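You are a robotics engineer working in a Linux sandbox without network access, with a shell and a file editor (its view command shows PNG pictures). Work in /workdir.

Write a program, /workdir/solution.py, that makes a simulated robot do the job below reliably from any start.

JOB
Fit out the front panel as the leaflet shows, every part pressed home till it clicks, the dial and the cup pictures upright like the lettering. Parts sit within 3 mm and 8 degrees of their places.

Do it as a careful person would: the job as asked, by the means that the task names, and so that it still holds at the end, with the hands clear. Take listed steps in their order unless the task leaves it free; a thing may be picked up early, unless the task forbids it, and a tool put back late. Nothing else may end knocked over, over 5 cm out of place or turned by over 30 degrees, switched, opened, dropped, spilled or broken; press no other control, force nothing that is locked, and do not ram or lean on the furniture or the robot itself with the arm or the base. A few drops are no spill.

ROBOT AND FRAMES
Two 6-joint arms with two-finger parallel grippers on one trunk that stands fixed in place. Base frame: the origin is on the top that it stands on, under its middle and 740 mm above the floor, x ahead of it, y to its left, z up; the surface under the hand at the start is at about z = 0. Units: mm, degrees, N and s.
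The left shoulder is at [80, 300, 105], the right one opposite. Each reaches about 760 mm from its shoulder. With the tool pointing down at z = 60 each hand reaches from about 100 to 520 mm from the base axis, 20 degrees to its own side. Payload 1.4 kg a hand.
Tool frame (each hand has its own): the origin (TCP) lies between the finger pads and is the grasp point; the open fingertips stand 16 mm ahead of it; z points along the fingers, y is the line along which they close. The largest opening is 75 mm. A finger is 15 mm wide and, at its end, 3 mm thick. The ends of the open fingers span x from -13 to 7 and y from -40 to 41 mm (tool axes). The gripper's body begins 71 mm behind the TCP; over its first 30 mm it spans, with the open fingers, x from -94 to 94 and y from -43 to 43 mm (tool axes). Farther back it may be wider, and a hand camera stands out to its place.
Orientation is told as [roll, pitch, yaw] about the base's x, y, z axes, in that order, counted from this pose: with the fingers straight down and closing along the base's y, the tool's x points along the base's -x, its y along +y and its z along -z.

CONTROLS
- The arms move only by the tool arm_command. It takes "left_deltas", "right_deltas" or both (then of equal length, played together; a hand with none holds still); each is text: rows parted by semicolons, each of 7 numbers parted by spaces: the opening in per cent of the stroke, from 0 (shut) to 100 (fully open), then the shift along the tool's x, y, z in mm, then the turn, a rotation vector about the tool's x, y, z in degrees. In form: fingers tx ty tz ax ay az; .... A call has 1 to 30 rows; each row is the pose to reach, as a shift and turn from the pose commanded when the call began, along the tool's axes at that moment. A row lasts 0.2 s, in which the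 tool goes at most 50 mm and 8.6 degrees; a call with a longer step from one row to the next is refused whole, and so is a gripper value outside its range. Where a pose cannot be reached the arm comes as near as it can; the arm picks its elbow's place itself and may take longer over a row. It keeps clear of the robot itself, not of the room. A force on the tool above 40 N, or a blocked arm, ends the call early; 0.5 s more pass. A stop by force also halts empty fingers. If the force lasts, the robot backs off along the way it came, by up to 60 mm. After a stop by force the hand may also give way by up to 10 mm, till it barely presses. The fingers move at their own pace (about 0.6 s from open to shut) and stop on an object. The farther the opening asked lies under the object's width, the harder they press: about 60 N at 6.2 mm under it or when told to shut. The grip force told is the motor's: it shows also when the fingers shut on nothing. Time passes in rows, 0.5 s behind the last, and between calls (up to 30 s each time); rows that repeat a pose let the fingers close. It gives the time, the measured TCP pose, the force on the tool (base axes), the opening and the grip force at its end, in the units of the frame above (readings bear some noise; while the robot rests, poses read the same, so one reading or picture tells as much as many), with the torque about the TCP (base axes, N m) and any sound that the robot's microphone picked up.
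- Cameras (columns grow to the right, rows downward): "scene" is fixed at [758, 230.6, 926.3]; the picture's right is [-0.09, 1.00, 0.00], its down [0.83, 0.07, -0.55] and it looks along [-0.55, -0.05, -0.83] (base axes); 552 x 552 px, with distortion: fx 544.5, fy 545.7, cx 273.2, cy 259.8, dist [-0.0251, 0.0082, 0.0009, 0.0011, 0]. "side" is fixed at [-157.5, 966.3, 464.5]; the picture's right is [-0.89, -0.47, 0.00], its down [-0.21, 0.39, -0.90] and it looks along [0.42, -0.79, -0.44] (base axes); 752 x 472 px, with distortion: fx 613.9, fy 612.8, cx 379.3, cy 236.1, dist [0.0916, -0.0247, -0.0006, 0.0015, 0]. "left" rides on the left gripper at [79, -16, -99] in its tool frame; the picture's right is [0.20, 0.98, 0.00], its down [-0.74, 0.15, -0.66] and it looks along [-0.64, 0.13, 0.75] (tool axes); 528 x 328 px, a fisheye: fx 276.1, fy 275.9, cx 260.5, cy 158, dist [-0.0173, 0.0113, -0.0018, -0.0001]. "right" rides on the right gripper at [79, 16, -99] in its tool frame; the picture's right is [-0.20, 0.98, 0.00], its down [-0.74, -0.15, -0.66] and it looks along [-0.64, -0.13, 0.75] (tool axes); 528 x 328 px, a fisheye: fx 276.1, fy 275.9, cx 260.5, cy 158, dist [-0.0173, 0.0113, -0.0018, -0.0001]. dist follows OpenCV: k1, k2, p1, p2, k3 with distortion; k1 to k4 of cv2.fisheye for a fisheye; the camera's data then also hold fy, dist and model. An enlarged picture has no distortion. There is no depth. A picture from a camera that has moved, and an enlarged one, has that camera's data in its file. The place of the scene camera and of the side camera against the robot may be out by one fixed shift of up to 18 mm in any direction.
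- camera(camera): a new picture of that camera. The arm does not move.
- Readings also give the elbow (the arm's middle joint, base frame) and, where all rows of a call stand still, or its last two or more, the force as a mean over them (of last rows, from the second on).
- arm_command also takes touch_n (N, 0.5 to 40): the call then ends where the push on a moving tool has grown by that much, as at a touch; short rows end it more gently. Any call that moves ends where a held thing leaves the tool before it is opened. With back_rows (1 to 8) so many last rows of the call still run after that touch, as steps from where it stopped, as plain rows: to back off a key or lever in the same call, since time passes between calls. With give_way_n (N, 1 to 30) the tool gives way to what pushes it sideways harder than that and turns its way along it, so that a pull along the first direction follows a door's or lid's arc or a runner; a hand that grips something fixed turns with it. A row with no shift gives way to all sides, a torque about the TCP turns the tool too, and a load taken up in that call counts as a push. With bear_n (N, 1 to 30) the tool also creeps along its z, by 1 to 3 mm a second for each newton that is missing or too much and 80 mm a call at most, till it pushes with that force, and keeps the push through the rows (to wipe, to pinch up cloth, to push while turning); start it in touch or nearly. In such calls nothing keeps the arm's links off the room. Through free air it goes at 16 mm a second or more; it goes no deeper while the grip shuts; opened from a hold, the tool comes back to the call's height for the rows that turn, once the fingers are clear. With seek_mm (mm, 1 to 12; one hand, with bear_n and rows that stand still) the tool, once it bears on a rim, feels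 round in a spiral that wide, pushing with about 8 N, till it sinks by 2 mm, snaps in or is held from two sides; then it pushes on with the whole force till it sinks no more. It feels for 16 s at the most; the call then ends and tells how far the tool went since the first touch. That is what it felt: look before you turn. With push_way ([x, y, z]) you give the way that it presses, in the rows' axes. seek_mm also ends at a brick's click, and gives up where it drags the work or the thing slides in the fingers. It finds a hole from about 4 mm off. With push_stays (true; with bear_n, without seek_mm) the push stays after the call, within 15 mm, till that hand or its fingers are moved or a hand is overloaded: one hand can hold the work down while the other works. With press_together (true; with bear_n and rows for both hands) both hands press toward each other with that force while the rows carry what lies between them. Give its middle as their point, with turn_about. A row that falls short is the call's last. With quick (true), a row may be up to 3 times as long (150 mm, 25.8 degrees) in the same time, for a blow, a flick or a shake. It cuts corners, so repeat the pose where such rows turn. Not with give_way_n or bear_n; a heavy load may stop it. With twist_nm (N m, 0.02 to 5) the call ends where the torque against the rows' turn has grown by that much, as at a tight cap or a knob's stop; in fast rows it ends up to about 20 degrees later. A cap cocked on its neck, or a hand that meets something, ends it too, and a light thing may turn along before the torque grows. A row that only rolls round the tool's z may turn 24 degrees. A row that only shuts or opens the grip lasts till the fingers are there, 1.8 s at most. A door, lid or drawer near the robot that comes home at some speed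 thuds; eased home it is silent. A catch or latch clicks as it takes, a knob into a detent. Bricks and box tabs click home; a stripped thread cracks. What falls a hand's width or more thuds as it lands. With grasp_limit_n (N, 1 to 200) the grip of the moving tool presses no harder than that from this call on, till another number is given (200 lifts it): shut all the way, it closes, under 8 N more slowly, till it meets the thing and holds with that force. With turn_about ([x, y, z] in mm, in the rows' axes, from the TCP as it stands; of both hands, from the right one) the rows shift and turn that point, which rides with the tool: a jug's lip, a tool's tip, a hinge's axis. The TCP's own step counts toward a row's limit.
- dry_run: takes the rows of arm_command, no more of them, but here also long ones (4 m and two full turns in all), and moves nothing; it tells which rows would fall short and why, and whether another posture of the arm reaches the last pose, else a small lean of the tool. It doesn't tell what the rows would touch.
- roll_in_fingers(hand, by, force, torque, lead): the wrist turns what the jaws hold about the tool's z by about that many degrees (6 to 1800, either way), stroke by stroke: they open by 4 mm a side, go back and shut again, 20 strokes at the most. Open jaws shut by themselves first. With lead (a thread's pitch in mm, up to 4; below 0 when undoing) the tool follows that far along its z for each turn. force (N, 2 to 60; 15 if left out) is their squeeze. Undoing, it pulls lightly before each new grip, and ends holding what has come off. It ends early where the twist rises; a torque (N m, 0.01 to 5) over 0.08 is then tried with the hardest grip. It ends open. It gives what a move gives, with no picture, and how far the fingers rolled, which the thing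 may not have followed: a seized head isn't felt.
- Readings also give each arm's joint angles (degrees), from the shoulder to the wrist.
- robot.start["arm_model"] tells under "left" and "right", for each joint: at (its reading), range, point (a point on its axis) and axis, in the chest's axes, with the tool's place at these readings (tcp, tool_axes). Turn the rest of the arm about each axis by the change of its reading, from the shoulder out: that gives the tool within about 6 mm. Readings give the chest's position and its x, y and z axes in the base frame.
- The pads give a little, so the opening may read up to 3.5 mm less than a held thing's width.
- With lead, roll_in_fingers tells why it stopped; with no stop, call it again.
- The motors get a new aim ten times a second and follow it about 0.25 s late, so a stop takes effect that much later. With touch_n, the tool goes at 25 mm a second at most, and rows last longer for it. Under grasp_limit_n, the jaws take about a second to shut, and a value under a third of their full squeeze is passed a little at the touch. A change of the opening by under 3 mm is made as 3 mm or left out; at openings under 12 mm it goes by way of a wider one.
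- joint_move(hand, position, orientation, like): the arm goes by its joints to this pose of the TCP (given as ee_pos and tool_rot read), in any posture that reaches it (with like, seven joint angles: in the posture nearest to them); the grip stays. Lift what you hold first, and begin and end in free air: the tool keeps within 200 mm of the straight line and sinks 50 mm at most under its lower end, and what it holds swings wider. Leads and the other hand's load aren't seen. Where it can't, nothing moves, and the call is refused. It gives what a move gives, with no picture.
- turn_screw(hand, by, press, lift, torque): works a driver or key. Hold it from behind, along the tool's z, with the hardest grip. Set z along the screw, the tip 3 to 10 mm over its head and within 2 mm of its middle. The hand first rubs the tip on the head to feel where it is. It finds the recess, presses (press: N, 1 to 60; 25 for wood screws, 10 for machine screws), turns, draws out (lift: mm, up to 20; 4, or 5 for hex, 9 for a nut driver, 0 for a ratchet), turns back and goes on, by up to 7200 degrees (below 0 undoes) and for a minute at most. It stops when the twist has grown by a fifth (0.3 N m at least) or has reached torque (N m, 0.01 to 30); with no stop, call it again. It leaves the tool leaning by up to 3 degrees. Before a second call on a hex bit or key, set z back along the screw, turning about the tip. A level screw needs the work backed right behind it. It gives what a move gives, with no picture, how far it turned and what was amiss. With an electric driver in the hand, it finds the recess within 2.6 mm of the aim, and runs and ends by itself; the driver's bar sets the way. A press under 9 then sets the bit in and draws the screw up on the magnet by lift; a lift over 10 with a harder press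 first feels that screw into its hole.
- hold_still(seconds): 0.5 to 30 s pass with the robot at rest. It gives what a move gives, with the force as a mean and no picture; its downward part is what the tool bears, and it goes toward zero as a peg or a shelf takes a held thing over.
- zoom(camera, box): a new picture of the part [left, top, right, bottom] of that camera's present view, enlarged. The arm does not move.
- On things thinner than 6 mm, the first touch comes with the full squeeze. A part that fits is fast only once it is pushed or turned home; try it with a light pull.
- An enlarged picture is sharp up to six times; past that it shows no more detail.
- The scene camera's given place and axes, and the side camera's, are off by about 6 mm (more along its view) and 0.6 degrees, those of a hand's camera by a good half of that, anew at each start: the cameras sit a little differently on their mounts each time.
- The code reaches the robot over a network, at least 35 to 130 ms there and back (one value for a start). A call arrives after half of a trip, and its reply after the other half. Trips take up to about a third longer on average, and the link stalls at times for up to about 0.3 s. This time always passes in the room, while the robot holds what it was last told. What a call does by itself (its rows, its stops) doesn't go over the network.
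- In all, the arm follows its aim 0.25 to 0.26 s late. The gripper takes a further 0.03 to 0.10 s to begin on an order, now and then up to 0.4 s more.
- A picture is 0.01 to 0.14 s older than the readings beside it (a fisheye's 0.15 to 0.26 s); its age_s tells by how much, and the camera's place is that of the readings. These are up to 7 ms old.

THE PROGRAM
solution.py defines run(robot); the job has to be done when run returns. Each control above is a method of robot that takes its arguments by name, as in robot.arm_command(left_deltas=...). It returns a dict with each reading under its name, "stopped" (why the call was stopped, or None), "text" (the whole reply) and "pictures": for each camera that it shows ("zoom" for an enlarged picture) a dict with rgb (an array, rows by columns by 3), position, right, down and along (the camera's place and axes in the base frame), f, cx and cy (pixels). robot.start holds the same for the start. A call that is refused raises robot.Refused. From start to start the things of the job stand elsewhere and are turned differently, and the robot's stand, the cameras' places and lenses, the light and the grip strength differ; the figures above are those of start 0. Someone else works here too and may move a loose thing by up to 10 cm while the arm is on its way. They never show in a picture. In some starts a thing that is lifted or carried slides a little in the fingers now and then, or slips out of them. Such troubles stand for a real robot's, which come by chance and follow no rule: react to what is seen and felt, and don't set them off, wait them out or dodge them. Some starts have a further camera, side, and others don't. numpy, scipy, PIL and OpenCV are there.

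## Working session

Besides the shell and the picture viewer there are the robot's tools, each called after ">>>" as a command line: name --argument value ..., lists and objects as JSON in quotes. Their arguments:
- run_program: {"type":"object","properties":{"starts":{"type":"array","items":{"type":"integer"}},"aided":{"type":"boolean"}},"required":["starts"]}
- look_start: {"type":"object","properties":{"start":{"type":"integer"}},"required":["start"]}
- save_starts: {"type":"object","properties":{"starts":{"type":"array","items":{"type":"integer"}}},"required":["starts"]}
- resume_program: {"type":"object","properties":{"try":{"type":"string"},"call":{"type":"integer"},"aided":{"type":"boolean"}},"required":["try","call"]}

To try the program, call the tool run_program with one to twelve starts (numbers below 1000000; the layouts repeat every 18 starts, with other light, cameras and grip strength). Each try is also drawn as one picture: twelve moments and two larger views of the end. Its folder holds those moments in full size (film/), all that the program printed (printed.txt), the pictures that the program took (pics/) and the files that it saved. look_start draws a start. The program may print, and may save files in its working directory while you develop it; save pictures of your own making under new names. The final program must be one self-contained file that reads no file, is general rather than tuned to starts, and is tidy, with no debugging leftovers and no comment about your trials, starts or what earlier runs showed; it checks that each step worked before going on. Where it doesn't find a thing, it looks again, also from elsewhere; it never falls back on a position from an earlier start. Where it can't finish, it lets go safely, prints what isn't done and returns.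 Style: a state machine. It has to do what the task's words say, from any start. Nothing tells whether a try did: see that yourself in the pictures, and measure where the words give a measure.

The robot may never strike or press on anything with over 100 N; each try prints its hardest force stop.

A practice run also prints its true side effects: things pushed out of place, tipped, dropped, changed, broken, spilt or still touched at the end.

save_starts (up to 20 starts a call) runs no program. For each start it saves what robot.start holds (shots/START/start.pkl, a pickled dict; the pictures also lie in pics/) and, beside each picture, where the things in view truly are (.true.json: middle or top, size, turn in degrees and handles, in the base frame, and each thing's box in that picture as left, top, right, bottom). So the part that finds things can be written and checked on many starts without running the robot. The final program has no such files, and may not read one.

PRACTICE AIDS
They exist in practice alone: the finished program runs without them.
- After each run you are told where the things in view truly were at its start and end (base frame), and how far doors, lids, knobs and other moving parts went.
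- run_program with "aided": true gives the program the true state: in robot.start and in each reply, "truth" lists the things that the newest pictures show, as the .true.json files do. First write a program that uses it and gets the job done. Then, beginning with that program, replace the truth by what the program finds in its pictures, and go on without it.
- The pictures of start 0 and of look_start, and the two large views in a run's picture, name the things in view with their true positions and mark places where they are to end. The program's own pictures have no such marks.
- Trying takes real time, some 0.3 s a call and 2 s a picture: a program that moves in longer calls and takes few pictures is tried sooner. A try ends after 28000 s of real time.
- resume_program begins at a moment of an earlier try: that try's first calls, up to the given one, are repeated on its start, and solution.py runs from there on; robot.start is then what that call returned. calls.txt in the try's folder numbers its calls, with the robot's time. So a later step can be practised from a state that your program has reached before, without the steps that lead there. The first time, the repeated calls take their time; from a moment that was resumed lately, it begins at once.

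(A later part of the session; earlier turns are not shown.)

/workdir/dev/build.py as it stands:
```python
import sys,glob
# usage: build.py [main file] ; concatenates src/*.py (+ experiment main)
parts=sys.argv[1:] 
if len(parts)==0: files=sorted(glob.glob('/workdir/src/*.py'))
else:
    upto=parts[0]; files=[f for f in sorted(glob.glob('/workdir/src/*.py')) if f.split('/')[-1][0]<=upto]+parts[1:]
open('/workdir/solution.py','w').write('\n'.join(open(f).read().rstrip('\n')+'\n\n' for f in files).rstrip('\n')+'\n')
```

```bash
cd /workdir && cat src/l_sight.py src/m_bench.py
```

```text
# --------------------------------------------------------------------------- finding a part in a picture
class Window:
    """A square cut from a picture around a point, as if seen head-on, with cells of even size at that point."""

    def __init__(self, shot, point, half, cell, screens):
        self.point, self.cell, self.n = point, cell, int(half / cell)
        self.axes = align(EZ, point)
        span = np.arange(-self.n, self.n + 1) * cell
        self.pts = point + span[:, None, None] * self.axes[:, 1] + span[:, None] * self.axes[:, 0]
        self.valid = shot.shows(self.pts, screens)
        self.rgb = shot.sample(shot.pixels(self.pts), 1 if cell * shot.f[0] / point[2] < 3 else 2)
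        self.features, self._odds = colour_features(self.rgb), {}
        self.background = 0.06 + sum(self.like(tone) * cv2.blur(self.like(tone), (int(90 / cell),) * 2) for tone in ("mat", "steel", "black"))
        slope = np.sqrt(sum((cv2.Sobel(self.rgb, -1, *d, scale=1 / 8) ** 2).sum(2) for d in ((1, 0), (0, 1))))
        self.edges = cv2.GaussianBlur((slope / (slope + 8) - 0.4) * self.valid, (0, 0), 0.7)

    def like(self, tone):
        return likeness(self.features, tone).astype(np.float32)

    def odds(self, tone):
        """The log odds, in each cell, of a thing of this tone against the background."""
        if tone not in self._odds:
            like = 0.25 if TONE_NAMES[tone] == "chrome" else self.like(tone)
            self._odds[tone] = (np.log((0.06 + like) / self.background) * self.valid).astype(np.float32)
        return self._odds[tone]

    def paint(self, shape, T, half):
        """The tones that the shape shows at pose T, in the cells within half mm of the middle."""
        margin = max(0, self.n - int(half / self.cell) - 1)
        pts = self.pts[margin:len(self.pts) - margin, margin:len(self.pts) - margin]
        return shape.paint(inv(T)[:3, 3], apply(inv(T), pts.reshape(-1, 3))).reshape(pts.shape[:2])

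    def slide(self, shape, T):
        """The best score of the shape as it slides across the window, and the ray through its origin there."""
        tones = self.paint(shape, T, shape.radius + 2)
        rim = cv2.morphologyEx((tones + 1).astype(np.uint8), cv2.MORPH_GRADIENT, np.ones((3, 3))) > 0
        layers = [(self.odds(tone), tones == tone) for tone in np.unique(tones[tones >= 0])] + [(3 * self.edges, rim)]
        score = sum(cv2.matchTemplate(cells, mask.astype(np.float32), cv2.TM_CCORR) for cells, mask in layers)
        i, j = np.unravel_index(score.argmax(), score.shape)
        return float(score[i, j]) * self.cell ** 2, self.pts[i + len(tones) // 2, j + len(tones) // 2]


class Sighting:
    """A part fitted to a picture: local is its pose in the camera's frame, pose in the base frame.

    agreement tells how well its faces have their colours, shown how much of it is in sight, and evidence sums up both
    its colours and its edges, for the choice between parts and between poses.
    """

    def __init__(self, shot, part, start, prior, screens, reaches=(14, 9, 5, 3)):
        self.shot, self.part, self.flat, self.floor = shot, part, False, 0.0
        self.fit = part.fit(shot, start, prior, reaches, screens)
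        self.local, self.pose = self.fit.T, shot.pose @ self.fit.T
        self.agreement = self.shown = self.evidence = 0.0
        if self.fit.count:
            self._weigh(Window(shot, self.local[:3, 3], part.shape.radius + 1, part.shape.radius / 26, screens))

    def _weigh(self, window):
        tones = window.paint(self.part.shape, self.local, self.part.shape.radius + 1)
        masks = {tone: (tones == tone) & window.valid for tone in np.unique(tones[(tones >= 0) & window.valid])}
        likes = np.array([(window.like(tone)[m].mean(), m.sum() ** 0.5) for tone, m in masks.items() if TONE_NAMES[tone] != "chrome"])
        if len(likes):
            self.agreement, self.shown = float(np.average(likes[:, 0], weights=likes[:, 1])), float(window.valid[tones >= 0].mean())
            colours = sum(np.minimum(1.0, window.like(tone) * 14 - 5)[m].sum() if TONE_NAMES[tone] != "chrome" else 0.0 for tone, m in masks.items())
            self.evidence = colours * window.cell ** 2 + 8 * self.fit.count * (self.fit.support - 0.5)

    @property
    def quality(self):
        return self.fit.merit * self.agreement

    @property
    def good(self):
        return self.quality > self.part.least and self.shown > 0.45

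    @property
    def sure(self):
        """Whether it is good and shows the part's picture, if it has one."""
        return self.good and (not self.part.pictured or between(-self.local[:3, 3], self.local[:3, 2]) < 72)


class Hold:
    """A part in the fingers; local is its pose in the tool's frame. Their pads have turned it square to them."""
    DOUBT = np.array([1.2, 0.25, 0.65, 1.0, 4.0, 1.0])
    SCATTER = np.random.default_rng(2).normal(size=(40, 6)) * (2.5, 0, 2.5, 0, 8, 0) * np.linspace(0.7, 3, 40)[:, None]

    def __init__(self, arm, part):
        self.arm, self.part, self.sighting = arm, part, None
        local = inv(arm.tool()) @ part.pose
        bearing = math.degrees(math.atan2(local[1, 1], local[1, 0]))
        nearest, self.width = min(part.pinches, key=lambda pinch: abs(wrap(2 * (pinch[0] - bearing))))
        bearing += 0 if part.round else wrap(2 * (nearest - bearing)) / 2
        R = align(local[:3, :3] @ rot((0, 0, bearing)) @ EX, EY) @ local[:3, :3]
        self.local = self.expected = pose(R, apply(local, EZ * part.anchor) * (1, 0, 1) - R[:, 2] * part.anchor)

    @property
    def firm(self):
        return self.width - 6 < self.arm.width < self.width + 6

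    @property
    def pose(self):
        return self.arm.tool() @ self.local

    @property
    def foot(self):
        return apply(self.local, EZ * self.part.shape.verts[:, 2].min())

    def screen(self):
        return self.part.shape, inv(self.arm.mount) @ self.local, 1.0

    def see(self, shot, screens=()):
        """Finds the part in a picture, also where it has slid in the fingers; tells whether it did."""
        eye = inv(self.arm.mount)

        def fit(start, slack):
            prior = near(eye @ self.expected, self.DOUBT * slack, eye[:3, :3])
            return Sighting(shot, self.part, eye @ start, prior, [shot.hand(0.5), *screens])
        best = fit(self.local, 1.0)
        if not best.sure or self.sighting is None or best.quality < 0.8 * self.sighting.quality:
            for k, step in enumerate(self.SCATTER):
                if k >= 6 and best.sure or best.quality > 0.7:
                    break
                start = pose(rot(step[3:]) @ self.local[:3, :3], self.local[:3, 3] + step[:3])
                best = max(best, fit(start, 1.0 if k < 6 else np.array([4, 2, 6, 3, 8, 3])), key=lambda s: s.evidence)
        if best.good:
            mm, degrees = apart(self.arm.mount @ best.local, self.expected if self.sighting is None else self.local)
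            if mm > (4.5 if self.sighting is None else 1.5) or degrees > 12:
                best = fit(self.arm.mount @ best.local, np.array([4, 2, 6, 3, 8, 3]))
                self.expected = self.arm.mount @ best.local
            self.local, self.sighting = self.arm.mount @ best.local, best
        return best.good

    def lower(self, mm):
        """Takes in that the part is so much lower than it seemed, and so farther along the line of sight."""
        ray = self.local[:3, 3] - self.arm.mount[:3, 3]
        self.local = self.expected = shift(*ray * mm / -(self.arm.tool()[2, :3] @ ray)) @ self.local


def search(shot, part, point, reach, screens, floor=None):
    """The best sighting of a part that lies within about reach mm of a point; None if that is out of view.

    It lies on the mat or a board, unless the height of another floor is given.
    """
    back, eye = inv(shot.pose), shot.pose[:3, 3]
    if apply(back, point)[2] < 30 or eye[2] < point[2] + 30:
        return None
    window, found = Window(shot, apply(back, point), reach + part.shape.radius + 4, part.shape.radius / 15, screens), []
    for up in part.rests + part.leans:
        for yaw in range(0, 360, 360 if part.round and abs(up[2]) > 0.99 else 15):
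            T = part.resting(up, yaw, EZ * (floor or BOARD_TOP / 2))
            T[:3, 3] = eye + (point - eye) * (T[2, 3] - eye[2]) / (point[2] - eye[2])
            score, ray = window.slide(part.shape, back @ T)
            ray = shot.pose[:3, :3] @ ray
            T[:3, 3] = eye + ray * (T[2, 3] - eye[2]) / min(ray[2], -1.0)
            found.append((score, T))
    starts = []
    for _, T in sorted(found, key=lambda x: -x[0]):
        if len(starts) < part.tries and all(part.turned_by(T, other) > 25 for other in starts):
            starts.append(T)
    rough = sorted((Sighting(shot, part, back @ T, near(back @ T, (6, 6, 4, 12, 12, 20), back[:3, :3]), screens) for T in starts), key=lambda s: -s.evidence)
    return rough[0] if rough[0].agreement < 0.4 else best_lying(rough[:part.tries // 3 + 1], screens, floor)


def best_lying(rough, screens, floor=None):
    """The best of these sightings once each is made to lie on something, flat or leaning."""
    shot, part = rough[0].shot, rough[0].part
    boards, sightings = boards_around(shot, rough[0], screens), []
    for T in [s.pose for s in rough]:
        flat = pose(part.nearest_rest(T[:3, :3]), T[:3, 3])
        if apart(flat, T)[1] < 20:
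            sightings.append(lying(shot, part, flat, floor or floor_under(part, flat, T[:3, 3], boards), True, screens))
        if apart(flat, T)[1] > 4:
            corner = apply(T, part.shape.verts[(part.shape.verts @ T[2, :3]).argmin()])
            sightings.append(lying(shot, part, T, floor or floor_under(part, T, corner, boards), False, screens))
    return max(sightings, key=lambda s: s.evidence)


def boards_around(shot, sighting, screens):
    """The outlines on the bench of the white boards near a part; they are convex, so their hulls reach on under it."""
    span, back = np.arange(-60.0, 61.0), inv(shot.pose)
    pts = np.dstack([*np.meshgrid(span + sighting.pose[0, 3], span + sighting.pose[1, 3]), np.full((121, 121), BOARD_TOP)])
    seen = apply(back, pts)
    white = likeness(colour_features(shot.sample(shot.pixels(seen))), "steel") > 0.5
    white &= shot.shows(seen, [*screens, (sighting.part.shape, sighting.local, 1.5)])
    outlines = cv2.findContours(cv2.morphologyEx(white.astype(np.uint8), cv2.MORPH_OPEN, np.ones((4, 4))), cv2.RETR_EXTERNAL, cv2.CHAIN_APPROX_SIMPLE)[0]
    return [(cv2.convexHull(o) + pts[0, 0, :2]).astype(np.float32) for o in outlines if cv2.contourArea(o) > 500]


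def floor_under(part, T, foot, boards):
    """Whether a part bears on a board or the mat at this foot; near a board's edge its apparent size decides."""
    inside = max([cv2.pointPolygonTest(board, foot[:2].tolist(), True) for board in boards] + [-99.0])
    lowest = apply(T, part.shape.verts)[:, 2].min()
    return BOARD_TOP * (np.clip(lowest - 2.5, -5, 5) / 6 + inside / (0.5 * part.shape.radius) > 0)


def lying(shot, part, T, floor, flat, screens):
    """A sighting of a part that stands on a floor, about as at pose T. One that lies flat counts for more."""
    back, eye = inv(shot.pose), shot.pose[:3, 3]
    doubt = (0.8 if floor <= BOARD_TOP else 4.0) + max(0.0, math.hypot(*(eye - shot.arm.kin.base)[:2]) - 420) / 30

    def drop(T):
        return (part.shape.verts @ T[2, :3]).min()
    start = back @ pose(T[:3, :3], eye + (T[:3, 3] - eye) * (floor - drop(T) - eye[2]) / (T[2, 3] - eye[2]))
    loose = near(start, (9, 9, 9, 0.7, 0.7, 20) if flat else (9, 9, 9, 10, 10, 20), back[:3, :3])

    def prior(local):
        placed = shot.pose @ local
        return np.append(loose(local), (placed[2, 3] + drop(T if flat else placed) - floor) / doubt)
    sighting = Sighting(shot, part, start, prior, screens, (8, 5, 4, 3))
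    sighting.flat, sighting.floor = flat, floor
    sighting.evidence += 1.0 * flat * sighting.fit.count
    return sighting
# --------------------------------------------------------------------------- what is known of the bench
class Bench:
    """Both arms, and all that their cameras have found."""
    RINGS = [((-12, 88, 99), (105, 70, 35, 0, -35, -70)), ((-10, 78, 92), (-62, -32, -2, 28, 58, 88))]

    def __init__(self, robot):
        self.arms, self.parts = [Arm(robot, hand) for hand in ("left", "right")], parts_in_order()
        self.stand = stand_shape([arm.kin.base for arm in self.arms])
        self.calibration = self.leaflet = self.ground = None
        self.shots, self.spots, self.looks, self.taken = [], [], [], []

    def seat(self, part):
        return self.calibration.panel() @ part.seat

    def place_of(self, part):
        return self.seat(part) if part.home else part.pose

    def fixtures(self):
        things = [(self.stand, np.eye(4))] + ([(PANEL, self.calibration.panel())] if self.calibration else [])
        return things + ([] if self.leaflet is None else [(LEAFLET, self.leaflet)])

    def known_parts(self, but=None):
        return [(part.shape, self.place_of(part)) for part in self.parts if part is not but and self.place_of(part) is not None]

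    def screens(self, shot, but=None):
        back = inv(shot.pose)
        return [(shape, back @ T, 1.5) for shape, T in self.known_parts(but)]

    def terrain(self, arm, but=None):
        """All that this arm has to keep clear of, with the other arm parked."""
        terrain = Terrain(self.ground and self.ground.heights)
        for shape, T in [(PANEL, self.calibration.panel())] + self.known_parts(but):
            terrain.add(shape, T)
        if self.leaflet is not None:
            for depth in range(0, 140, 3):
                terrain.stack(apply(self.leaflet, rect(430, 196 - depth, 0, 0, 96 + depth / 2)), 2 * depth + 6)
        unfound = {cue for part in self.parts if part.pose is None for cue in part.cues}
        for spot in self.spots:
            if spot.strength > (0.3 if spot.cue in unfound - {"dark", "white"} else 0.65 if spot.cue == "dark" else 9):
                terrain.stack(circle(26, 0, *spot.point[:2]), 31)
        for other in self.arms:
            if other is not arm:
                terrain.stack(np.vstack([circle(130, 0, *other.kin.base[:2]), circle(220, 0, *other.tool(self.parked(other))[:2, 3])]), 500)
        return terrain

    def free_spots(self, but):
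        """Points of bare mat for putting a part down: at three distances from each arm, and where both reach."""
        taken = self.terrain(None, but).heights[::Overhead.CELL, ::Overhead.CELL] > 0
        room = cv2.distanceTransform((self.ground.mat & ~taken).astype(np.uint8), cv2.DIST_L2, 5) * Overhead.CELL
        reach = [Overhead.distance(arm.kin.base) for arm in self.arms]
        cost = shortfall(room, 85, 22) + 1e3 * (room < 38) + Overhead.distance(self.calibration.place) / 150 + shortfall(Overhead.distance((0, 0)), 200, 30)
        cost += 1e3 * (np.indices(room.shape)[0] * Overhead.CELL + Terrain.CORNER[0] < 20)
        for point in self.taken:
            cost += 1e3 * (Overhead.distance(point) < 50)
        wishes = [((r - radius) / 25) ** 2 for r in reach for radius in (230, 310, 390)] + [shortfall(far, np.maximum(*reach), 30) for far in (340, 420)]
        spots = []
        for wish in wishes:
            i, j = np.unravel_index((cost + wish).argmin(), cost.shape)
            if cost[i, j] < 1e3 and all(np.linalg.norm(Overhead.place(i, j) - spot[:2]) > 25 for spot in spots):
                spots.append(np.append(Overhead.place(i, j), 0.0))
        return spots

    @staticmethod
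    def parked(arm):
        return tucked(100 * arm.side)

    def travel(self, arm, goal, but=None, load=None):
        """Moves an arm to these angles, clear of everything, once the other arm is out of the way."""
        for mover, q in ((other, self.parked(other)) for other in self.arms if other is not arm):
            if np.abs(mover.q - q).max() > 8:
                self._travel(mover, q, None, None)
        self._travel(arm, goal, but, load)

    def _travel(self, arm, goal, but, load):
        path = None if np.isnan(goal).any() else route(arm, self.terrain(arm, but), goal, load)
        if path is None:
            raise NoWay("no free way")
        arm.anchor()
        arm.follow(path)

    def view(self, point, facing=None, used=(), arms=None):
        """Brings a camera to where it sees a point well; returns that arm."""
        views = [(*viewpoint(arm, self.terrain(arm), point, facing, used), arm) for arm in arms or self.arms]
        cost, T, arm = min(views, key=lambda v: v[0])
        if cost > 5000:
            raise NoWay("no place to look from")
        arm.opening = OPEN
        self.travel(arm, arm.angles_for(T))
        return arm

    def sweep(self, offset):
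        """Takes pictures all round each arm, from close above its base."""
        self.shots, self.looks, self.taken = [], [], []
        for arm in self.arms:
            arm.opening = OPEN
            if self.ground:
                self.travel(arm, self.parked(arm))
            for posture, azimuths in self.RINGS:
                for azimuth in azimuths:
                    arm.follow([np.array([(azimuth + offset) * arm.side, *posture, 0.0, 0.0])])
                    self.shots.append(arm.zoom((100, 0, 428, 328)))
            arm.follow([self.parked(arm)])

    def find_panel(self):
        """Finds the panel in the sweep's pictures, and learns from them what it can about the arms."""
        x, y, yaw = guess_panel(self.shots, [(self.stand, np.eye(4))])[1:]

        def showing(guess):
            def share(shot):
                T = inv(shot.pose) @ guess.panel()
                return np.sum(250 / np.linalg.norm(apply(T, Matches(shot, PANEL, T, 3, 6.0, [shot.hand()]).pts), axis=1))
            return [shot for shot in sorted(self.shots, key=share, reverse=True) if share(shot) > 30]
        guesses = [Calibration(self.arms, x, y, yaw + flip, self.calibration) for flip in (0, 180)]
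        self.calibration = max(guesses, key=lambda guess: sum(guess.fit(shot).merit for shot in showing(guess)[:5]))
        return sum(self.see_panel(shot) for shot in showing(self.calibration)) >= 2

    def calibrate(self, arm):
        """Looks at the near stretch of the panel from several sides."""
        points = sorted(apply(self.calibration.panel(), [(x, 0, 0) for x in (-140, -70, 0, 70, 140)]), key=lambda p: np.linalg.norm(p - arm.kin.base))
        ways = []
        for point in (points[0], points[0], points[2], points[1]):
            self.view(point, used=[point + way for way in ways], arms=[arm])
            shot = arm.look(point, 220)
            ways.append(shot.pose[:3, 3] - point)
            self.see_panel(shot)

    def see_panel(self, shot):
        return self.calibration.update(shot, self.calibration.fit(shot, self.screens(shot)))

    def map_ground(self):
        self.leaflet = None
        self.leaflet = guess_leaflet(self.shots, self.fixtures(), self.calibration.panel())
        hidden = self.fixtures() + self.known_parts()
        self.ground = Ground(self.shots, hidden, [arm.kin.base for arm in self.arms])
        self.spots = find_spots(self.shots, hidden, self.ground, self.calibration.place)


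    def sight(self, shot, part, point, reach):
        """The best sighting of a part near a point: on the bench or, once it has been handled, on the panel."""
        panel, screens = self.calibration.panel(), [shot.hand(), *self.screens(shot, part)]
        beyond = (np.abs(apply(inv(panel), point))[:2] - (220, 55)).max()
        found = []
        if beyond > -reach:
            found.append(search(shot, part, np.append(point[:2], 14), reach, screens + [(PANEL, inv(shot.pose) @ panel, 1)]))
        if beyond < reach and part.handled:
            found.append(search(shot, part, np.append(point[:2], PANEL_TOP + 12), reach, screens, PANEL_TOP))
        return max((s for s in found if s), key=lambda s: (s.good, s.evidence), default=None)

    def sight_again(self, shot, part):
        """The pose of a part that should lie about where it was last seen; None if it doesn't."""
        back, point = inv(shot.pose), part.pose[:3, 3]
        screens = [shot.hand(), (PANEL, back @ self.calibration.panel(), 0.5), *self.screens(shot, part)]
        window = Window(shot, apply(back, point), part.shape.radius + 16, part.shape.radius / 15, screens)
        ray = shot.pose[:3, :3] @ window.slide(part.shape, back @ part.pose)[1]
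        start = back @ pose(part.pose[:3, :3], shot.pose[:3, 3] + ray * (point[2] - shot.pose[2, 3]) / min(ray[2], -1.0))
        sighting = Sighting(shot, part, start, near(start, (4, 4, 1.5, 4, 4, 10), back[:3, :3]), screens)
        if sighting.good and apply(part.pose, part.shape.verts)[:, 2].min() < 15 and point[2] < PANEL_TOP:
            sighting = best_lying([sighting], screens)
        if sighting.quality < 1.5 * part.least:
            sighting = max(sighting, self.sight(shot, part, point, 25) or sighting, key=lambda s: s.evidence)
        same = sighting.sure or part.turned_by(sighting.pose, part.pose) < 20
        return sighting.pose if sighting.good and same else None

    def sight_seated(self, shot, part, seat):
        """The best sighting of a part that stands in its seat, or has begun to."""
        back = inv(shot.pose)
        screens = [shot.hand(), (PANEL, back @ seat @ inv(part.seat), 0.3), *self.screens(shot, part)]
        home, best = part.seated(part.pose, seat), None
        for start in [raised(home, z) for z in np.arange(0, part.entry, 3.0)] + [part.pose]:
            sighting = Sighting(shot, part, back @ start, near(back @ start, (0.5, 0.5, 3, 3, 3, 6), back[:3, :3]), screens)
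            best = sighting if best is None or sighting.evidence > best.evidence else best
            if best.quality > 0.7:
                break
        return best

    def bare(self, shot, point, screens):
        """Whether a picture shows only mat around a point."""
        pts = apply(inv(shot.pose), np.vstack([circle(dia, 0, *point[:2]) for dia in (14, 28, 42, 56)]))
        pts = pts[shot.shows(pts, [shot.hand(3), *((shape, T, 3) for shape, T, _ in screens)])]
        return len(pts) < 10 or np.mean(likeness(colour_features(shot.sample(shot.pixels(pts))), "mat") < 0.15) < 0.12

    def make_sure(self, sighting):
        """The pose of a part whose picture wasn't seen, after looks from other sides; None if it isn't that part."""
        part, seen = sighting.part, [sighting]
        eyes = [sighting.shot.pose[:3, 3]]
        for _ in range(3):
            point, face = seen[-1].pose[:3, 3], seen[-1].pose[:3, 2]
            side = unit((face if abs(face[2]) < 0.7 else point - np.mean(eyes, 0)) * (1, 1, 0))
            if any(unit(eye - point) @ side > 0.45 for eye in eyes):
                side = unit((point - np.mean(eyes, 0)) * (1, 1, 0))
            shot = self.view(point, unit(side + 0.5 * EZ), eyes).look(point, 130)
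            eyes.append(shot.pose[:3, 3])
            sighting = self.sight(shot, part, point, 15)
            if sighting and sighting.sure:
                return sighting.pose
            if sighting and sighting.good:
                seen.append(sighting)
            elif len(eyes) - len(seen) > 1:
                return None
        best = max(seen, key=lambda s: s.quality).pose
        return min((best, best @ turn(180, 0, 0)), key=lambda T: max(unit(eye - T[:3, 3]) @ T[:3, 2] for eye in eyes))

    def look_around(self, part, point):
        """The pose of a part that lies at a point or within a hand's width of it; None if it isn't seen there."""
        eyes = []
        for _ in range(3):
            arm = self.view(point, used=eyes)
            shot = arm.look(point, 140)
            eyes.append(shot.pose[:3, 3])
            sighting = self.sight(shot, part, point, 30)
            if not (sighting and sighting.good):
                sighting = self.sight(arm.look(point, 400), part, point, 115)
                if not sighting or sighting.quality < part.least / 2:
                    continue
                there = sighting.pose[:3, 3]
                sighting = self.sight(self.view(there).look(there, 140), part, there, 30)
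            found = sighting and sighting.good and (sighting.pose if sighting.sure else self.make_sure(sighting))
            if isinstance(found, np.ndarray):
                return found
        return None

    def visit_spots(self, part, most):
        """The pose of a part, from looks at so many of the spots that may be it; None if it is at none of them."""
        tried, doubtful = [T[:3, 3] for _, T in self.known_parts(part)], []
        for spot in (spot for spot in self.spots if spot.cue in part.cues):
            if most == 0 or any(math.hypot(*(spot.point - point)[:2]) < 27 for point in tried):
                continue
            tried.append(spot.point)
            most -= 1
            shot = next((shot for point, shot in self.looks if math.hypot(*(spot.point - point)[:2]) < 25), None)
            try:
                shot = shot or self.view(spot.point).look(spot.point, 170)
            except NoWay:
                continue
            self.looks.append((spot.point, shot))
            sighting = self.sight(shot, part, spot.point, 20 + part.shape.radius)
            if sighting and sighting.quality > part.least / 2 and (sighting.shown < 0.8 or not sighting.good) and sighting.agreement > 0.6:
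                there = sighting.pose[:3, 3]
                if np.linalg.norm(there - spot.point) > 25 or sighting.shown < 0.8:
                    sighting = self.sight(self.view(there).look(there, 140), part, there, 25)
            if sighting and sighting.good:
                doubtful.append(sighting)
                found = sighting.pose if sighting.sure else self.make_sure(doubtful.pop()) if sighting.quality > 0.48 else None
                if found is not None:
                    return found
        return next((T for T in map(self.make_sure, sorted(doubtful, key=lambda s: -s.quality)[:3]) if T is not None), None)
```

```bash
cd /workdir && cat src/d_shape.py src/f_fit.py; cat dev/debug.py dev/mk.sh dev/lg
```

```text
# --------------------------------------------------------------------------- colours
# Each tone is a stretch in the plane of log(red/green) and log(blue/green), from shade to full light,
# with its tolerance and its range of log brightness, once the bench's mat is balanced to MAT.
MAT = np.array([102.0, 150.0, 132.0])
TONES = {
    "mat": ((-0.28, -0.12), (-0.45, -0.14), 0.13, 4.1, 6.0),
    "white": ((-0.10, -0.08), (0.03, -0.04), 0.12, 4.5, 6.0),
    "steel": ((-0.05, -0.06), (0.05, -0.04), 0.12, 4.1, 6.0),
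    "black": ((-0.10, -0.05), (0.03, -0.02), 0.25, 0.0, 4.2),
    "dark": ((-0.10, -0.05), (0.10, -0.10), 0.22, 0.0, 4.8),
    "ink": ((0.00, 0.00), (0.12, -0.50), 0.30, 0.0, 4.7),
    "chrome": ((0.00, 0.00), (0.01, 0.00), 99.0, 0.0, 9.0),
    "yellow": ((0.05, -0.80), (0.20, -1.40), 0.20, 4.0, 6.0),
    "gold": ((0.10, -0.45), (0.30, -0.80), 0.22, 4.0, 6.0),
    "green": ((-0.65, -0.36), (-1.10, -0.62), 0.19, 3.6, 6.0),
    "lime": ((-0.62, -0.46), (-1.10, -0.75), 0.19, 3.8, 6.0),
    "blue": ((-0.45, 0.33), (-0.65, 0.70), 0.25, 3.8, 6.0),
    "red": ((0.65, -0.10), (1.50, -0.12), 0.20, 4.0, 6.0),
    "orange": ((0.45, -0.60), (0.75, -1.05), 0.21, 4.3, 6.0),
    "brown": ((0.05, -0.20), (0.68, -0.36), 0.15, 3.5, 5.05),
}
TONE_NAMES = list(TONES)
TONE_TABLE = np.array([[*a, *b, tol, lo, hi] for a, b, tol, lo, hi in TONES.values()], np.float32)


def colour_features(rgb):
    logs = np.log(rgb + np.float32(12))
    return logs[..., 0] - logs[..., 1], logs[..., 2] - logs[..., 1], np.maximum(np.maximum(logs[..., 0], logs[..., 1]), logs[..., 2])


def likeness(features, tone):
    """From 0 to 1, how well colours match a tone (a name, or indices that broadcast against them)."""
    u, v, light = features
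    u0, v0, u1, v1, tol, lo, hi = np.moveaxis(TONE_TABLE[TONE_NAMES.index(tone) if isinstance(tone, str) else tone], -1, 0)
    du, dv = u1 - u0, v1 - v0
    s = np.clip(((u - u0) * du + (v - v0) * dv) / (du * du + dv * dv), 0, 1)
    d2 = ((u - u0 - s * du) ** 2 + (v - v0 - s * dv) ** 2) / (tol * tol)
    return np.clip(np.minimum(light - lo, hi - light) * 2.5 + 0.5, 0, 1) / (1 + d2 * d2)


def mat_gain(rgb, previous=None):
    """Gains that bring the mat in this picture to MAT; the previous ones where little of it shows."""
    x = rgb[::3, ::3].reshape(-1, 3).astype(np.float32) + 1
    mat = (x[:, 1] > 1.15 * x[:, 0]) & (x[:, 1] < 2 * x[:, 0]) & (x[:, 1] > 0.97 * x[:, 2]) & (x[:, 2] > 0.7 * x[:, 1]) & (x[:, 1] > 60)
    if mat.mean() < (0.01 if previous is None else 0.15):
        return np.ones(3, np.float32) if previous is None else previous
    return (MAT / np.median(x[mat], 0)).astype(np.float32)


# --------------------------------------------------------------------------- shapes
def rect(w, d, z, x=0.0, y=0.0):
    return np.array([[x + w / 2, y - d / 2, z], [x + w / 2, y + d / 2, z], [x - w / 2, y + d / 2, z], [x - w / 2, y - d / 2, z]])


def circle(dia, z, x=0.0, y=0.0, n=24):
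    a = np.arange(n) * 2 * math.pi / n
    return np.stack([x + dia / 2 * np.cos(a), y + dia / 2 * np.sin(a), np.full(n, float(z))], 1)


def lathe(profile, n=24):
    return [circle(dia, z, n=n) for dia, z in profile]


def flat(points, z):
    return np.array([[x, y, z] for x, y in points], float)


def bevelled(w, d, z, c):
    return np.array([[sx * (w / 2 - a * c), sy * (d / 2 - (1 - a) * c), z]
                     for sx, sy, order in ((1, -1, (1, 0)), (1, 1, (0, 1)), (-1, 1, (1, 0)), (-1, -1, (0, 1))) for a in order])


class Solid:
    """A convex body lofted through rings of points, which run anticlockwise and rise."""

    def __init__(self, tone, rings, outlined=True, opaque=True):
        rings = np.array(rings, float)
        k, n = rings.shape[:2]
        self.tone, self.outlined, self.opaque, self.verts = TONE_NAMES.index(tone), outlined, opaque, rings.reshape(-1, 3)
        faces = [[r * n + i, r * n + (i + 1) % n, (r + 1) * n + (i + 1) % n, (r + 1) * n + i] for r in range(k - 1) for i in range(n)]
        faces += [list(range(n))[::-1], list(range((k - 1) * n, k * n))]
        self.normals = np.array([unit(np.cross(self.verts[f], np.roll(self.verts[f], -1, 0)).sum(0)) for f in faces])
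        self.offsets = (self.normals @ self.verts.T).max(1)
        owner = {(f[i], f[(i + 1) % len(f)]): j for j, f in enumerate(faces) for i in range(len(f))}
        self.edges = np.array([(a, b, j, owner[b, a]) for (a, b), j in owner.items()])
        self.centre = (self.verts.min(0) + self.verts.max(0)) / 2
        self.radius = float(np.linalg.norm(self.verts - self.centre, axis=1).max())

    def entry(self, eye, rays, grow):
        """Where each ray from the eye enters, as a share of its length; inf for a miss."""
        rate = self.normals @ rays.T
        t = (self.offsets + grow - self.normals @ eye)[:, None] / np.where(np.abs(rate) < 1e-9, 1e-9, rate)
        enter, leave = np.where(rate <= -1e-9, t, 0.0).max(0), np.where(rate > -1e-9, t, np.inf).min(0)
        return np.where(enter < leave, enter, np.inf)


class Mark:
    """A line on a face that looks up the shape's z; its tone lies to the left of it."""

    def __init__(self, tone, pts, closed=True, near_side=False):
        pts = np.array(pts, float)
        self.tone, self.closed, self.near_side = TONE_NAMES.index(tone), closed, near_side
        self.a, self.b = (pts, np.roll(pts, -1, 0)) if closed else (pts[:-1], pts[1:])


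class Shape:
    """Solids and the marks on them."""

    def __init__(self, solids, marks=()):
        self.solids, self.marks = [s for s in solids if s.opaque], list(marks)
        self.verts = np.vstack([s.verts for s in solids])
        self.radius = float(np.linalg.norm(self.verts, axis=1).max())
        a, b, tone, left, right, rim = [], [], [], [], [], []
        for s in solids:
            if s.outlined:
                a.append(s.verts[s.edges[:, 0]]), b.append(s.verts[s.edges[:, 1]])
                left.append(s.normals[s.edges[:, 2]]), right.append(s.normals[s.edges[:, 3]])
                tone.append(np.full(len(s.edges), s.tone)), rim.append(np.zeros(len(s.edges), bool))
        for m in self.marks:
            up = np.tile(EZ, (len(m.a), 1))
            a.append(m.a), b.append(m.b), left.append(up), right.append(np.cross(m.b - m.a, EZ) if m.near_side else -up)
            tone.append(np.full(len(m.a), m.tone)), rim.append(np.ones(len(m.a), bool))
        self.a, self.b, self.tone, self.left, self.right, self.marked = (np.concatenate(x) for x in (a, b, tone, left, right, rim))

    def first_hit(self, eye, pts, grow=0.0):
        """The share of the way to each point at which the shape is met, and the tone there (-1 for none)."""
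        share, tone, rays = np.full(len(pts), np.inf), np.full(len(pts), -1), pts - eye
        to = np.array([s.centre for s in self.solids]) - eye
        off = (to ** 2).sum(1)[:, None] - (to @ rays.T) ** 2 / np.einsum("ij,ij->i", rays, rays)
        for solid, distance in zip(self.solids, off):
            k = np.nonzero(distance < (solid.radius + 2 * abs(grow)) ** 2)[0]
            if len(k):
                entry = solid.entry(eye, rays[k], grow)
                tone[k[entry < share[k]]] = solid.tone
                share[k] = np.minimum(share[k], entry)
        return share, tone

    def paint(self, eye, pts):
        """The tone that shows on the way to each point, closed marks included (-1 for none)."""
        share, tone = self.first_hit(eye, pts)
        for m in self.marks:
            if m.closed and eye[2] > m.a[0, 2]:
                at = eye + (pts - eye) * ((m.a[0, 2] - eye[2]) / np.minimum(pts[:, 2:] - eye[2], -1e-6))
                side = (m.b - m.a)[:, 0] * (at[:, 1:2] - m.a[:, 1]) - (m.b - m.a)[:, 1] * (at[:, :1] - m.a[:, 0])
                tone[(side > 0).all(1)] = m.tone
                tone[(side < 0).all(1)] = TONE_NAMES.index("chrome")
        return tone

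    def outline(self, eye, step):
        """Points about a step apart on the edges that show from the eye: their edges and shares along them."""
        view = eye - self.a
        shown = np.nonzero(((view * self.left).sum(1) > 0) & ((view * self.right).sum(1) <= 0))[0]
        ends = np.cumsum(np.linalg.norm(self.b[shown] - self.a[shown], axis=1))
        along = np.arange(step / 2, ends[-1], step) if len(shown) else np.zeros(0)
        k = np.searchsorted(ends, along)
        starts = np.concatenate([[0.0], ends])[k]
        edge, share = shown[k], (along - starts) / (ends[k] - starts)
        pts, tangent = self.on_edges(edge, share)
        if len(self.solids) > 1:
            away = np.cross(tangent, eye - pts)
            beside = pts + 0.8 * away / np.maximum(np.linalg.norm(away, axis=1, keepdims=True), 1e-9)
            keep = self.first_hit(eye, pts, -0.25)[0] > 1
            keep &= self.marked[edge] | (self.first_hit(eye, beside)[1] != self.tone[edge])
            edge, share = edge[keep], share[keep]
        return edge, share

    def on_edges(self, edge, share):
        d = self.b[edge] - self.a[edge]
        return self.a[edge] + d * share[:, None], d / np.linalg.norm(d, axis=1, keepdims=True)

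# --------------------------------------------------------------------------- fitting shapes to pictures
class Shot(View):
    """An enlarged picture of a hand's camera, with balanced colours. Its pose follows what is learnt about the arm."""

    def __init__(self, data, arm):
        super().__init__(data)
        self.arm, self.q, self.width, self.gain = arm, arm.q, arm.width, mat_gain(self.rgb, arm.gain)
        self.image = self.rgb.astype(np.float32) * self.gain
        self._blurred, self._errors = {}, None

    @property
    def pose(self):
        if self._errors is not self.arm.errors:
            self._errors, self._tool = self.arm.errors, self.arm.tool(self.q)
        return self._tool @ self.arm.mount

    def hand(self, grow=1.0):
        return finger_shape(round(self.width * 2) / 2), inv(self.arm.mount), grow

    def blurred(self, level):
        if level not in self._blurred:
            self._blurred[level] = cv2.GaussianBlur(self.image, (0, 0), 0.7 * level)
        return self._blurred[level]

    def coarse_rays(self):
        return self.rays(np.dstack(np.meshgrid(np.arange(1.5, self.w, 4), np.arange(1.5, self.h, 4))))

    def covered(self, screens):
        """Which of the coarse rays meet these shapes, each given with its pose in the camera's frame and a margin."""
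        rays = self.coarse_rays() * 2000
        hit = np.zeros(rays.shape[:2], bool)
        for shape, T, grow in screens:
            hit[~hit] = shape.first_hit(inv(T)[:3, 3], apply(inv(T), rays[~hit]), grow)[0] < 1
        return hit

    def shows(self, pts, screens):
        """Which of these points of the camera's frame are in the picture and behind none of the screens."""
        shown = self.inside(self.pixels(pts), 4) & (pts[..., 2] > 15)
        for shape, T, grow in screens:
            shown[shown] = shape.first_hit(inv(T)[:3, 3], apply(inv(T), pts[shown]), grow)[0] > 1
        return shown

    def sample(self, uv, level=1):
        uv = np.asarray(uv, np.float32)
        flat = uv.reshape(-1, uv.shape[-2], 2)
        return cv2.remap(self.blurred(level), flat[..., 0], flat[..., 1], cv2.INTER_LINEAR, borderMode=cv2.BORDER_REPLICATE).reshape(uv.shape[:-1] + (3,))


class Matches:
    """Points on a shape's edges and where the picture shows those edges, within reach pixels of them."""

    def __init__(self, shot, shape, T, reach, step, screens=()):
        self.shot, eye = shot, inv(T)[:3, 3]
        edge, share = shape.outline(eye, step)
        pts, tangent = shape.on_edges(edge, share)
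        cam = apply(T, pts)
        uv = shot.pixels(cam)
        d = shot.pixels(cam + 0.1 * tangent @ T[:3, :3].T) - uv
        length = np.linalg.norm(d, axis=1)
        keep = shot.shows(cam, screens) & (length * cam[:, 2] > 0.02 * shot.f[0])
        self.edge, self.share, self.pts, uv = edge[keep], share[keep], pts[keep], uv[keep]
        self.normal = np.stack([d[keep, 1], -d[keep, 0]], 1) / length[keep, None]
        self.target, self.weight = uv, np.zeros(len(uv))
        if len(uv):
            self._search(uv, shape.tone[self.edge], reach)

    def _search(self, uv, tone, reach):
        level = 1 if reach <= 12 else 2 if reach <= 30 else 3
        n = int(math.ceil(reach / level)) + 3
        t = np.arange(-n, n + 1) * float(level)
        rgb = self.shot.sample(uv[:, None] + t[None, :, None] * self.normal[:, None], level)
        slope = np.linalg.norm(rgb[:, 2:] - rgb[:, :-2], axis=2)
        like = likeness(colour_features(rgb), tone[:, None])
        inner, outer, mid = np.maximum(like[:, 6:], like[:, 5:-1]), np.minimum(like[:, :-6], like[:, 1:-5]), slope[:, 2:-2]
        outer *= (tone != TONE_NAMES.index("chrome"))[:, None]
        peak = (mid >= slope[:, 1:-3]) & (mid >= slope[:, 3:-1])
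        quality = peak * mid ** 2 / (mid ** 2 + 15.0 ** 2) * (0.05 + 0.95 * inner) * (1 - 0.7 * outer)
        k = (quality * np.exp(-0.5 * (t[3:-3] / reach) ** 2) * mid ** 0.25).argmax(1)
        rows = np.arange(len(uv))
        a, b, c = slope[rows, k + 1], slope[rows, k + 2], slope[rows, k + 3]
        offset = t[k + 3] + level * np.clip(0.5 * (a - c) / np.minimum(a - 2 * b + c, -1e-6), -0.5, 0.5)
        self.target, self.weight = uv + offset[:, None] * self.normal, quality[rows, k]

    def residuals(self, T):
        """Pixels by which the points miss their edges, and how these change with a shift and turn in the shape's axes."""
        cam = apply(T, self.pts)
        g = self.normal * self.shot.f / cam[:, 2:]
        g = np.column_stack([g, -(g * cam[:, :2]).sum(1) / cam[:, 2]]) @ T[:3, :3]
        return ((self.shot.pixels(cam) - self.target) * self.normal).sum(1), np.hstack([g, np.cross(self.pts, g) * math.radians(1)])


def nudged(T, step):
    return T @ pose(rot(step[3:]), step[:3])


def step_between(A, B):
    """The step by which A is nudged to B."""
    D = inv(A) @ B
    return np.concatenate([D[:3, 3], rotvec(D[:3, :3])])


def offset_from(T, T0, frame=np.eye(3)):
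    """Shift and turn of T from T0, along the axes of the given frame."""
    return np.concatenate([(T[:3, 3] - T0[:3, 3]) @ frame, rotvec(T[:3, :3] @ T0[:3, :3].T) @ frame])


def near(T0, sigma, frame=np.eye(3)):
    """A prior for fit: the pose lies within these standard deviations of T0."""
    return lambda T: offset_from(T, T0, frame) / np.asarray(sigma, float)


class Fit:
    """A shape's pose T in the frame of a camera, fitted to one or more pictures that it took from one place.

    support is the share of the shape's visible edges that the pictures bear out, count their number.
    """

    def __init__(self, shots, shape, T, prior, reaches, step, screens=()):
        self.T, self.support, self.count, self.cov = T, 0.0, 0, np.eye(6) * 1e4
        for reach in reaches:
            self.matches = [m for m in (Matches(s, shape, self.T, reach, step, screens) for s in shots) if len(m.pts)]
            if sum(len(m.pts) for m in self.matches) < 8:
                return
            for _ in range(3):
                self._improve(prior, reach)
        r = np.concatenate([m.residuals(self.T)[0] for m in self.matches])
        w = np.concatenate([m.weight for m in self.matches])
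        self.count, self.support = len(r), float(np.mean(np.minimum(1.0, w / 0.5) * np.exp(-0.5 * (r / 1.2) ** 2)))

    @property
    def merit(self):
        return self.support * self.count / (self.count + 30.0)

    def _improve(self, prior, reach):
        r, J = (np.concatenate(x) for x in zip(*[m.residuals(self.T) for m in self.matches]))
        scale = max(0.6, reach / 3.5)
        w = np.concatenate([m.weight for m in self.matches]) / (1 + (r / scale) ** 2) ** 2 / (2 * scale) ** 2
        self._step(r, J, w, prior)

    def _step(self, r, J, w, prior):
        p = prior(self.T)
        Jp = np.array([(prior(nudged(self.T, 0.01 * e)) - p) / 0.01 for e in np.eye(6)]).T
        self.cov = np.linalg.inv(J.T @ (J * w[:, None]) + Jp.T @ Jp + 1e-6 * np.eye(6))
        self.T = nudged(self.T, -self.cov @ (J.T @ (w * r) + Jp.T @ p))



class DialFit(Fit):
    """The gauge's pose, fitted to the print on its dial, since its chrome ring shows more edges than it has."""
    POINTS = np.dstack([*np.meshgrid(DIAL_SPAN, DIAL_SPAN), np.full(DIAL_INK.shape, DIAL_Z)])
    TURNED = [cv2.GaussianBlur(cv2.warpAffine(DIAL_INK, cv2.getRotationMatrix2D((60, 60), -a, 1), (121, 121)), (0, 0), 1.2)[::3, ::3] for a in range(0, 360, 5)]

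    def __init__(self, shot, T, prior, screens):
        self.shot, self.T, self.support, self.count, self.cov = shot, T, 0.0, 0, np.eye(6) * 1e4
        self.shown = shot.shows(apply(T, self.POINTS), screens) & (np.hypot(*self.POINTS[..., :2].T) < 22.4)
        if self.shown.sum() < 2500:
            return
        spin = self._spin()
        self.T = T @ spin
        self.shown = shot.shows(apply(self.T, self.POINTS), screens) & (np.hypot(*self.POINTS[..., :2].T) < 22.4)
        for blur in (1.6, 1.6, 1.6, 1.6, 1.1, 1.1, 1.1, 0.7, 0.7, 0.7, 0.45, 0.45, 0.45):
            self._align(blur, lambda T: prior(T @ inv(spin)))
        self.count = int(self.shown.sum() / 30)

    def _ink(self):
        green = self.shot.sample(self.shot.pixels(apply(self.T, self.POINTS)))[..., 1]
        paper = cv2.morphologyEx(green, cv2.MORPH_CLOSE, np.ones((15, 15)))
        return np.clip(1.25 * (1 - green / (paper + 1)) - 0.06, 0, 1) * self.shown

    def _spin(self):
        """The turn that lays the print on the picture best, with the hub up to 5 mm off."""
        ink = np.pad(cv2.GaussianBlur(self._ink().astype(np.float32), (0, 0), 2)[::3, ::3], 4)
        scores = np.array([cv2.matchTemplate(ink, turned - turned.mean(), cv2.TM_CCORR) for turned in self.TURNED])
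        k, v, u = np.unravel_index(scores.argmax(), scores.shape)
        return shift((u - 4) * 3 * DIAL_CELL, (v - 4) * 3 * DIAL_CELL, 0) @ turn(0, 0, 5 * k)

    def _align(self, blur, prior):
        seen, printed = (cv2.GaussianBlur(x.astype(np.float32), (0, 0), blur / DIAL_CELL) for x in (self._ink(), DIAL_INK * self.shown))
        seen *= printed.sum() / max(seen.sum(), 1e-6)
        g = np.dstack(np.gradient((seen + printed) / 2, DIAL_CELL)[::-1])[self.shown]
        pts, r = self.POINTS[self.shown], (seen - printed)[self.shown]
        ray = pts - inv(self.T)[:3, 3]
        g = np.column_stack([g, -(g * ray[:, :2]).sum(1) / ray[:, 2]])
        self.support = max(0.0, float(np.corrcoef(seen[self.shown] + 1e-6 * pts[:, 0], printed[self.shown])[0, 1]))
        self._step(r, np.hstack([g, np.cross(pts, g) * math.radians(1)]), np.full(len(r), 0.012 / blur ** 2 / np.mean(r ** 2)), prior)
# dev only: writes debug.txt and overlay pictures
import os as _os
np.set_printoptions(precision=1,suppress=True,linewidth=200)
_LOG=[]; _N=[0]; _JOB=[None]; _PICS=[True]
def _say(*a):
    j=_JOB[0]; n=len(j.robot.log) if isinstance(getattr(j.robot,'__dict__',{}).get('log'),list) and 'n' not in j.robot.__dict__ else j.robot.n
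    _LOG.append(f'{n} '+' '.join(f'{x:.2f}' if isinstance(x,float) else str(x) for x in a))
    if _PICS[0]: open('debug.txt','a').write(_LOG[-1]+'\n')
def _snap(shot,items,txt):
    if not _PICS[0]: return ''
    im=shot.rgb[:,:,::-1].copy()
    for shape,T in items:
        e,s=shape.outline(inv(T)[:3,3],1.3); P=apply(T,shape.on_edges(e,s)[0]); P=P[P[:,2]>10]
        for u in shot.pixels(P):
            if abs(u).max()<3000: cv2.circle(im,(int(u[0]*16),int(u[1]*16)),11,(255,0,255),-1,cv2.LINE_AA,4)
    _N[0]+=1; txt=f'v{_N[0]} {txt}'
    cv2.putText(im,txt,(3,18),0,.65,(0,0,0),3); cv2.putText(im,txt,(3,18),0,.65,(0,255,255),1)
    cv2.imwrite(f'v{_N[0]:03d}.jpg',im,[cv2.IMWRITE_JPEG_QUALITY,88]); return f'v{_N[0]}'
def _q(s): return 'None' if not s else f's{s.fit.support:.2f} a{s.agreement:.2f} q{s.quality:.2f} sh{s.shown:.1f}'
def _wrap(cls,name,after):
    f=getattr(cls,name)
    def g(self,*a,**k):
        r=f(self,*a,**k); after(self,r,*a,**k); return r
    g.__name__=name; setattr(cls,name,g)
def _run(self):
    _JOB[0]=self; state=self.survey
    while state:
        _say('==',state.__name__,self.part.name if self.part else '',self.arm.hand if self.arm else '','t',self.bench.arms[0].reply['t'] if not self.arm else self.arm.reply['t'])
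        try: state=state()
        except (Blocked,self.robot.Refused) as e:
            _say('!!',type(e).__name__,str(e)[:230]); state=self.recover
Job.run=_run
def _sight(b,r,shot,part,point,reach):
    _say('  sight',part.name,point,_q(r),*([r.pose[:3,3],'up',r.pose[2,:3],'flat',r.flat,_snap(shot,[(part.shape,r.local)],part.name+' '+_q(r))] if r else []))
_wrap(Bench,'sight',_sight)
_wrap(Bench,'sight_again',lambda b,r,shot,part:_say('  again',*(['None'] if r is None else [r[:3,3],'moved',offset_from(r,part.pose)]),_snap(shot,[(part.shape,inv(shot.pose)@(part.pose if r is None else r))],'again')))
_wrap(Bench,'sight_seated',lambda b,r,shot,part,seat:_say('  seated',_q(r),np.array(part.misfit(r.pose,seat)),(inv(seat)@r.pose)[:3,3],'clicked',part.clicked,_snap(shot,[(part.shape,r.local)],'seated '+_q(r))))
_wrap(Bench,'bare',lambda b,r,*a:_say('  bare',r))
_wrap(Bench,'find_panel',lambda b,r:_say('  panel',r,b.calibration.place))
def _see(h,r,shot,screens=()):
    if not screens: _say('  hold',r,_q(h.sighting),'w',h.arm.width,'off',offset_from(h.local,h.expected),'at',h.local[:3,3],_snap(shot,[(h.part.shape,inv(h.arm.mount)@h.local)],'hold '+_q(h.sighting)))
_wrap(Hold,'see',_see)
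_wrap(Hold,'lower',lambda h,r,mm:_say('  lower',mm))
_fit=[None,None]
def _cfit(c,r,shot,screens=()): _fit[:]=r,shot
_wrap(Calibration,'fit',_cfit)
def _measure(j,r,learn=False):
    f,shot=_fit; h=j.hold; t=[f'  measure p{f.support:.2f}/{f.count}']
    if h and j.seat is not None:
        D=inv(j.part.seated(h.pose,j.seat)); t+=[_q(h.sighting),'foot',apply(inv(j.seat)@j.arm.tool(),h.foot)-EZ*j.part.shape.verts[:,2].min(),'rot',rotvec((D@h.pose)[:3,:3]),'at',h.local[:3,3]]
    if j.seat is not None: t+=['cal',(j.seat-j.bench.seat(j.part))[:3,3]]
    _say(*t,_snap(shot,[(PANEL,f.T)]+([h.screen()[:2]] if h else []),'measure'))
_wrap(Job,'measure',_measure)
def _press(a,r,q,n,since=0):
    j=_JOB[0]; rel=apply(inv(j.seat),(j.hold.pose if j.hold else a.tool()@shift(*FINGERTIP))[:3,3])
    _say('  press',n,'F',np.array(a.reply[a.hand+'_contact_force']),'enc',rel,'clicks',a.clicks,'w',a.width,*[l for l in a.reply['text'].splitlines() if 'heard' in l or 'leant' in l])
_wrap(Arm,'press',_press)
_wrap(Arm,'settle',lambda a,r,*x,**k:_say('  settle',r))
def _take(a,r,reply):
    if _JOB[0]:
        for l in reply['text'].splitlines():
            if 'heard' in l or 'leant' in l: _say('  ##',l[:160])
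_wrap(Arm,'take',_take)
_h=Job.height
def _height(j):
    r=_h(j); _say('  height',r); return r
Job.height=_height
_wrap(Planner,'pick',lambda p,r,*a:_say('  pick',*(['None'] if r is None else [r[0].hand,'tilt',float(tilt_of(r[1])),'y',float(r[1][2,1]),r[1][:3,3],'open',float(r[2])])))
_wrap(Planner,'carry',lambda p,r,*a:_say('  plan',*(['None'] if r is None else [r[0],'tilt',float(tilt_of(r[1])),r[1][:3,3],'rel',r[2]])))
#!/bin/sh
cd /workdir && python3 dev/build.py z dev/debug.py dev/record.py && python3 -c "import ast;ast.parse(open('solution.py').read())" && wc -l solution.py
#!/bin/sh
# lg RUN PATTERN [FROM TO]
sed 's/  */ /g; s/\[ /[/g' /workdir/runs/$1/debug.txt | awk -v a=${3:-0} -v b=${4:-99999} '$1>=a && $1<=b' | grep -E "$2" | cut -c1-${W:-170}
```

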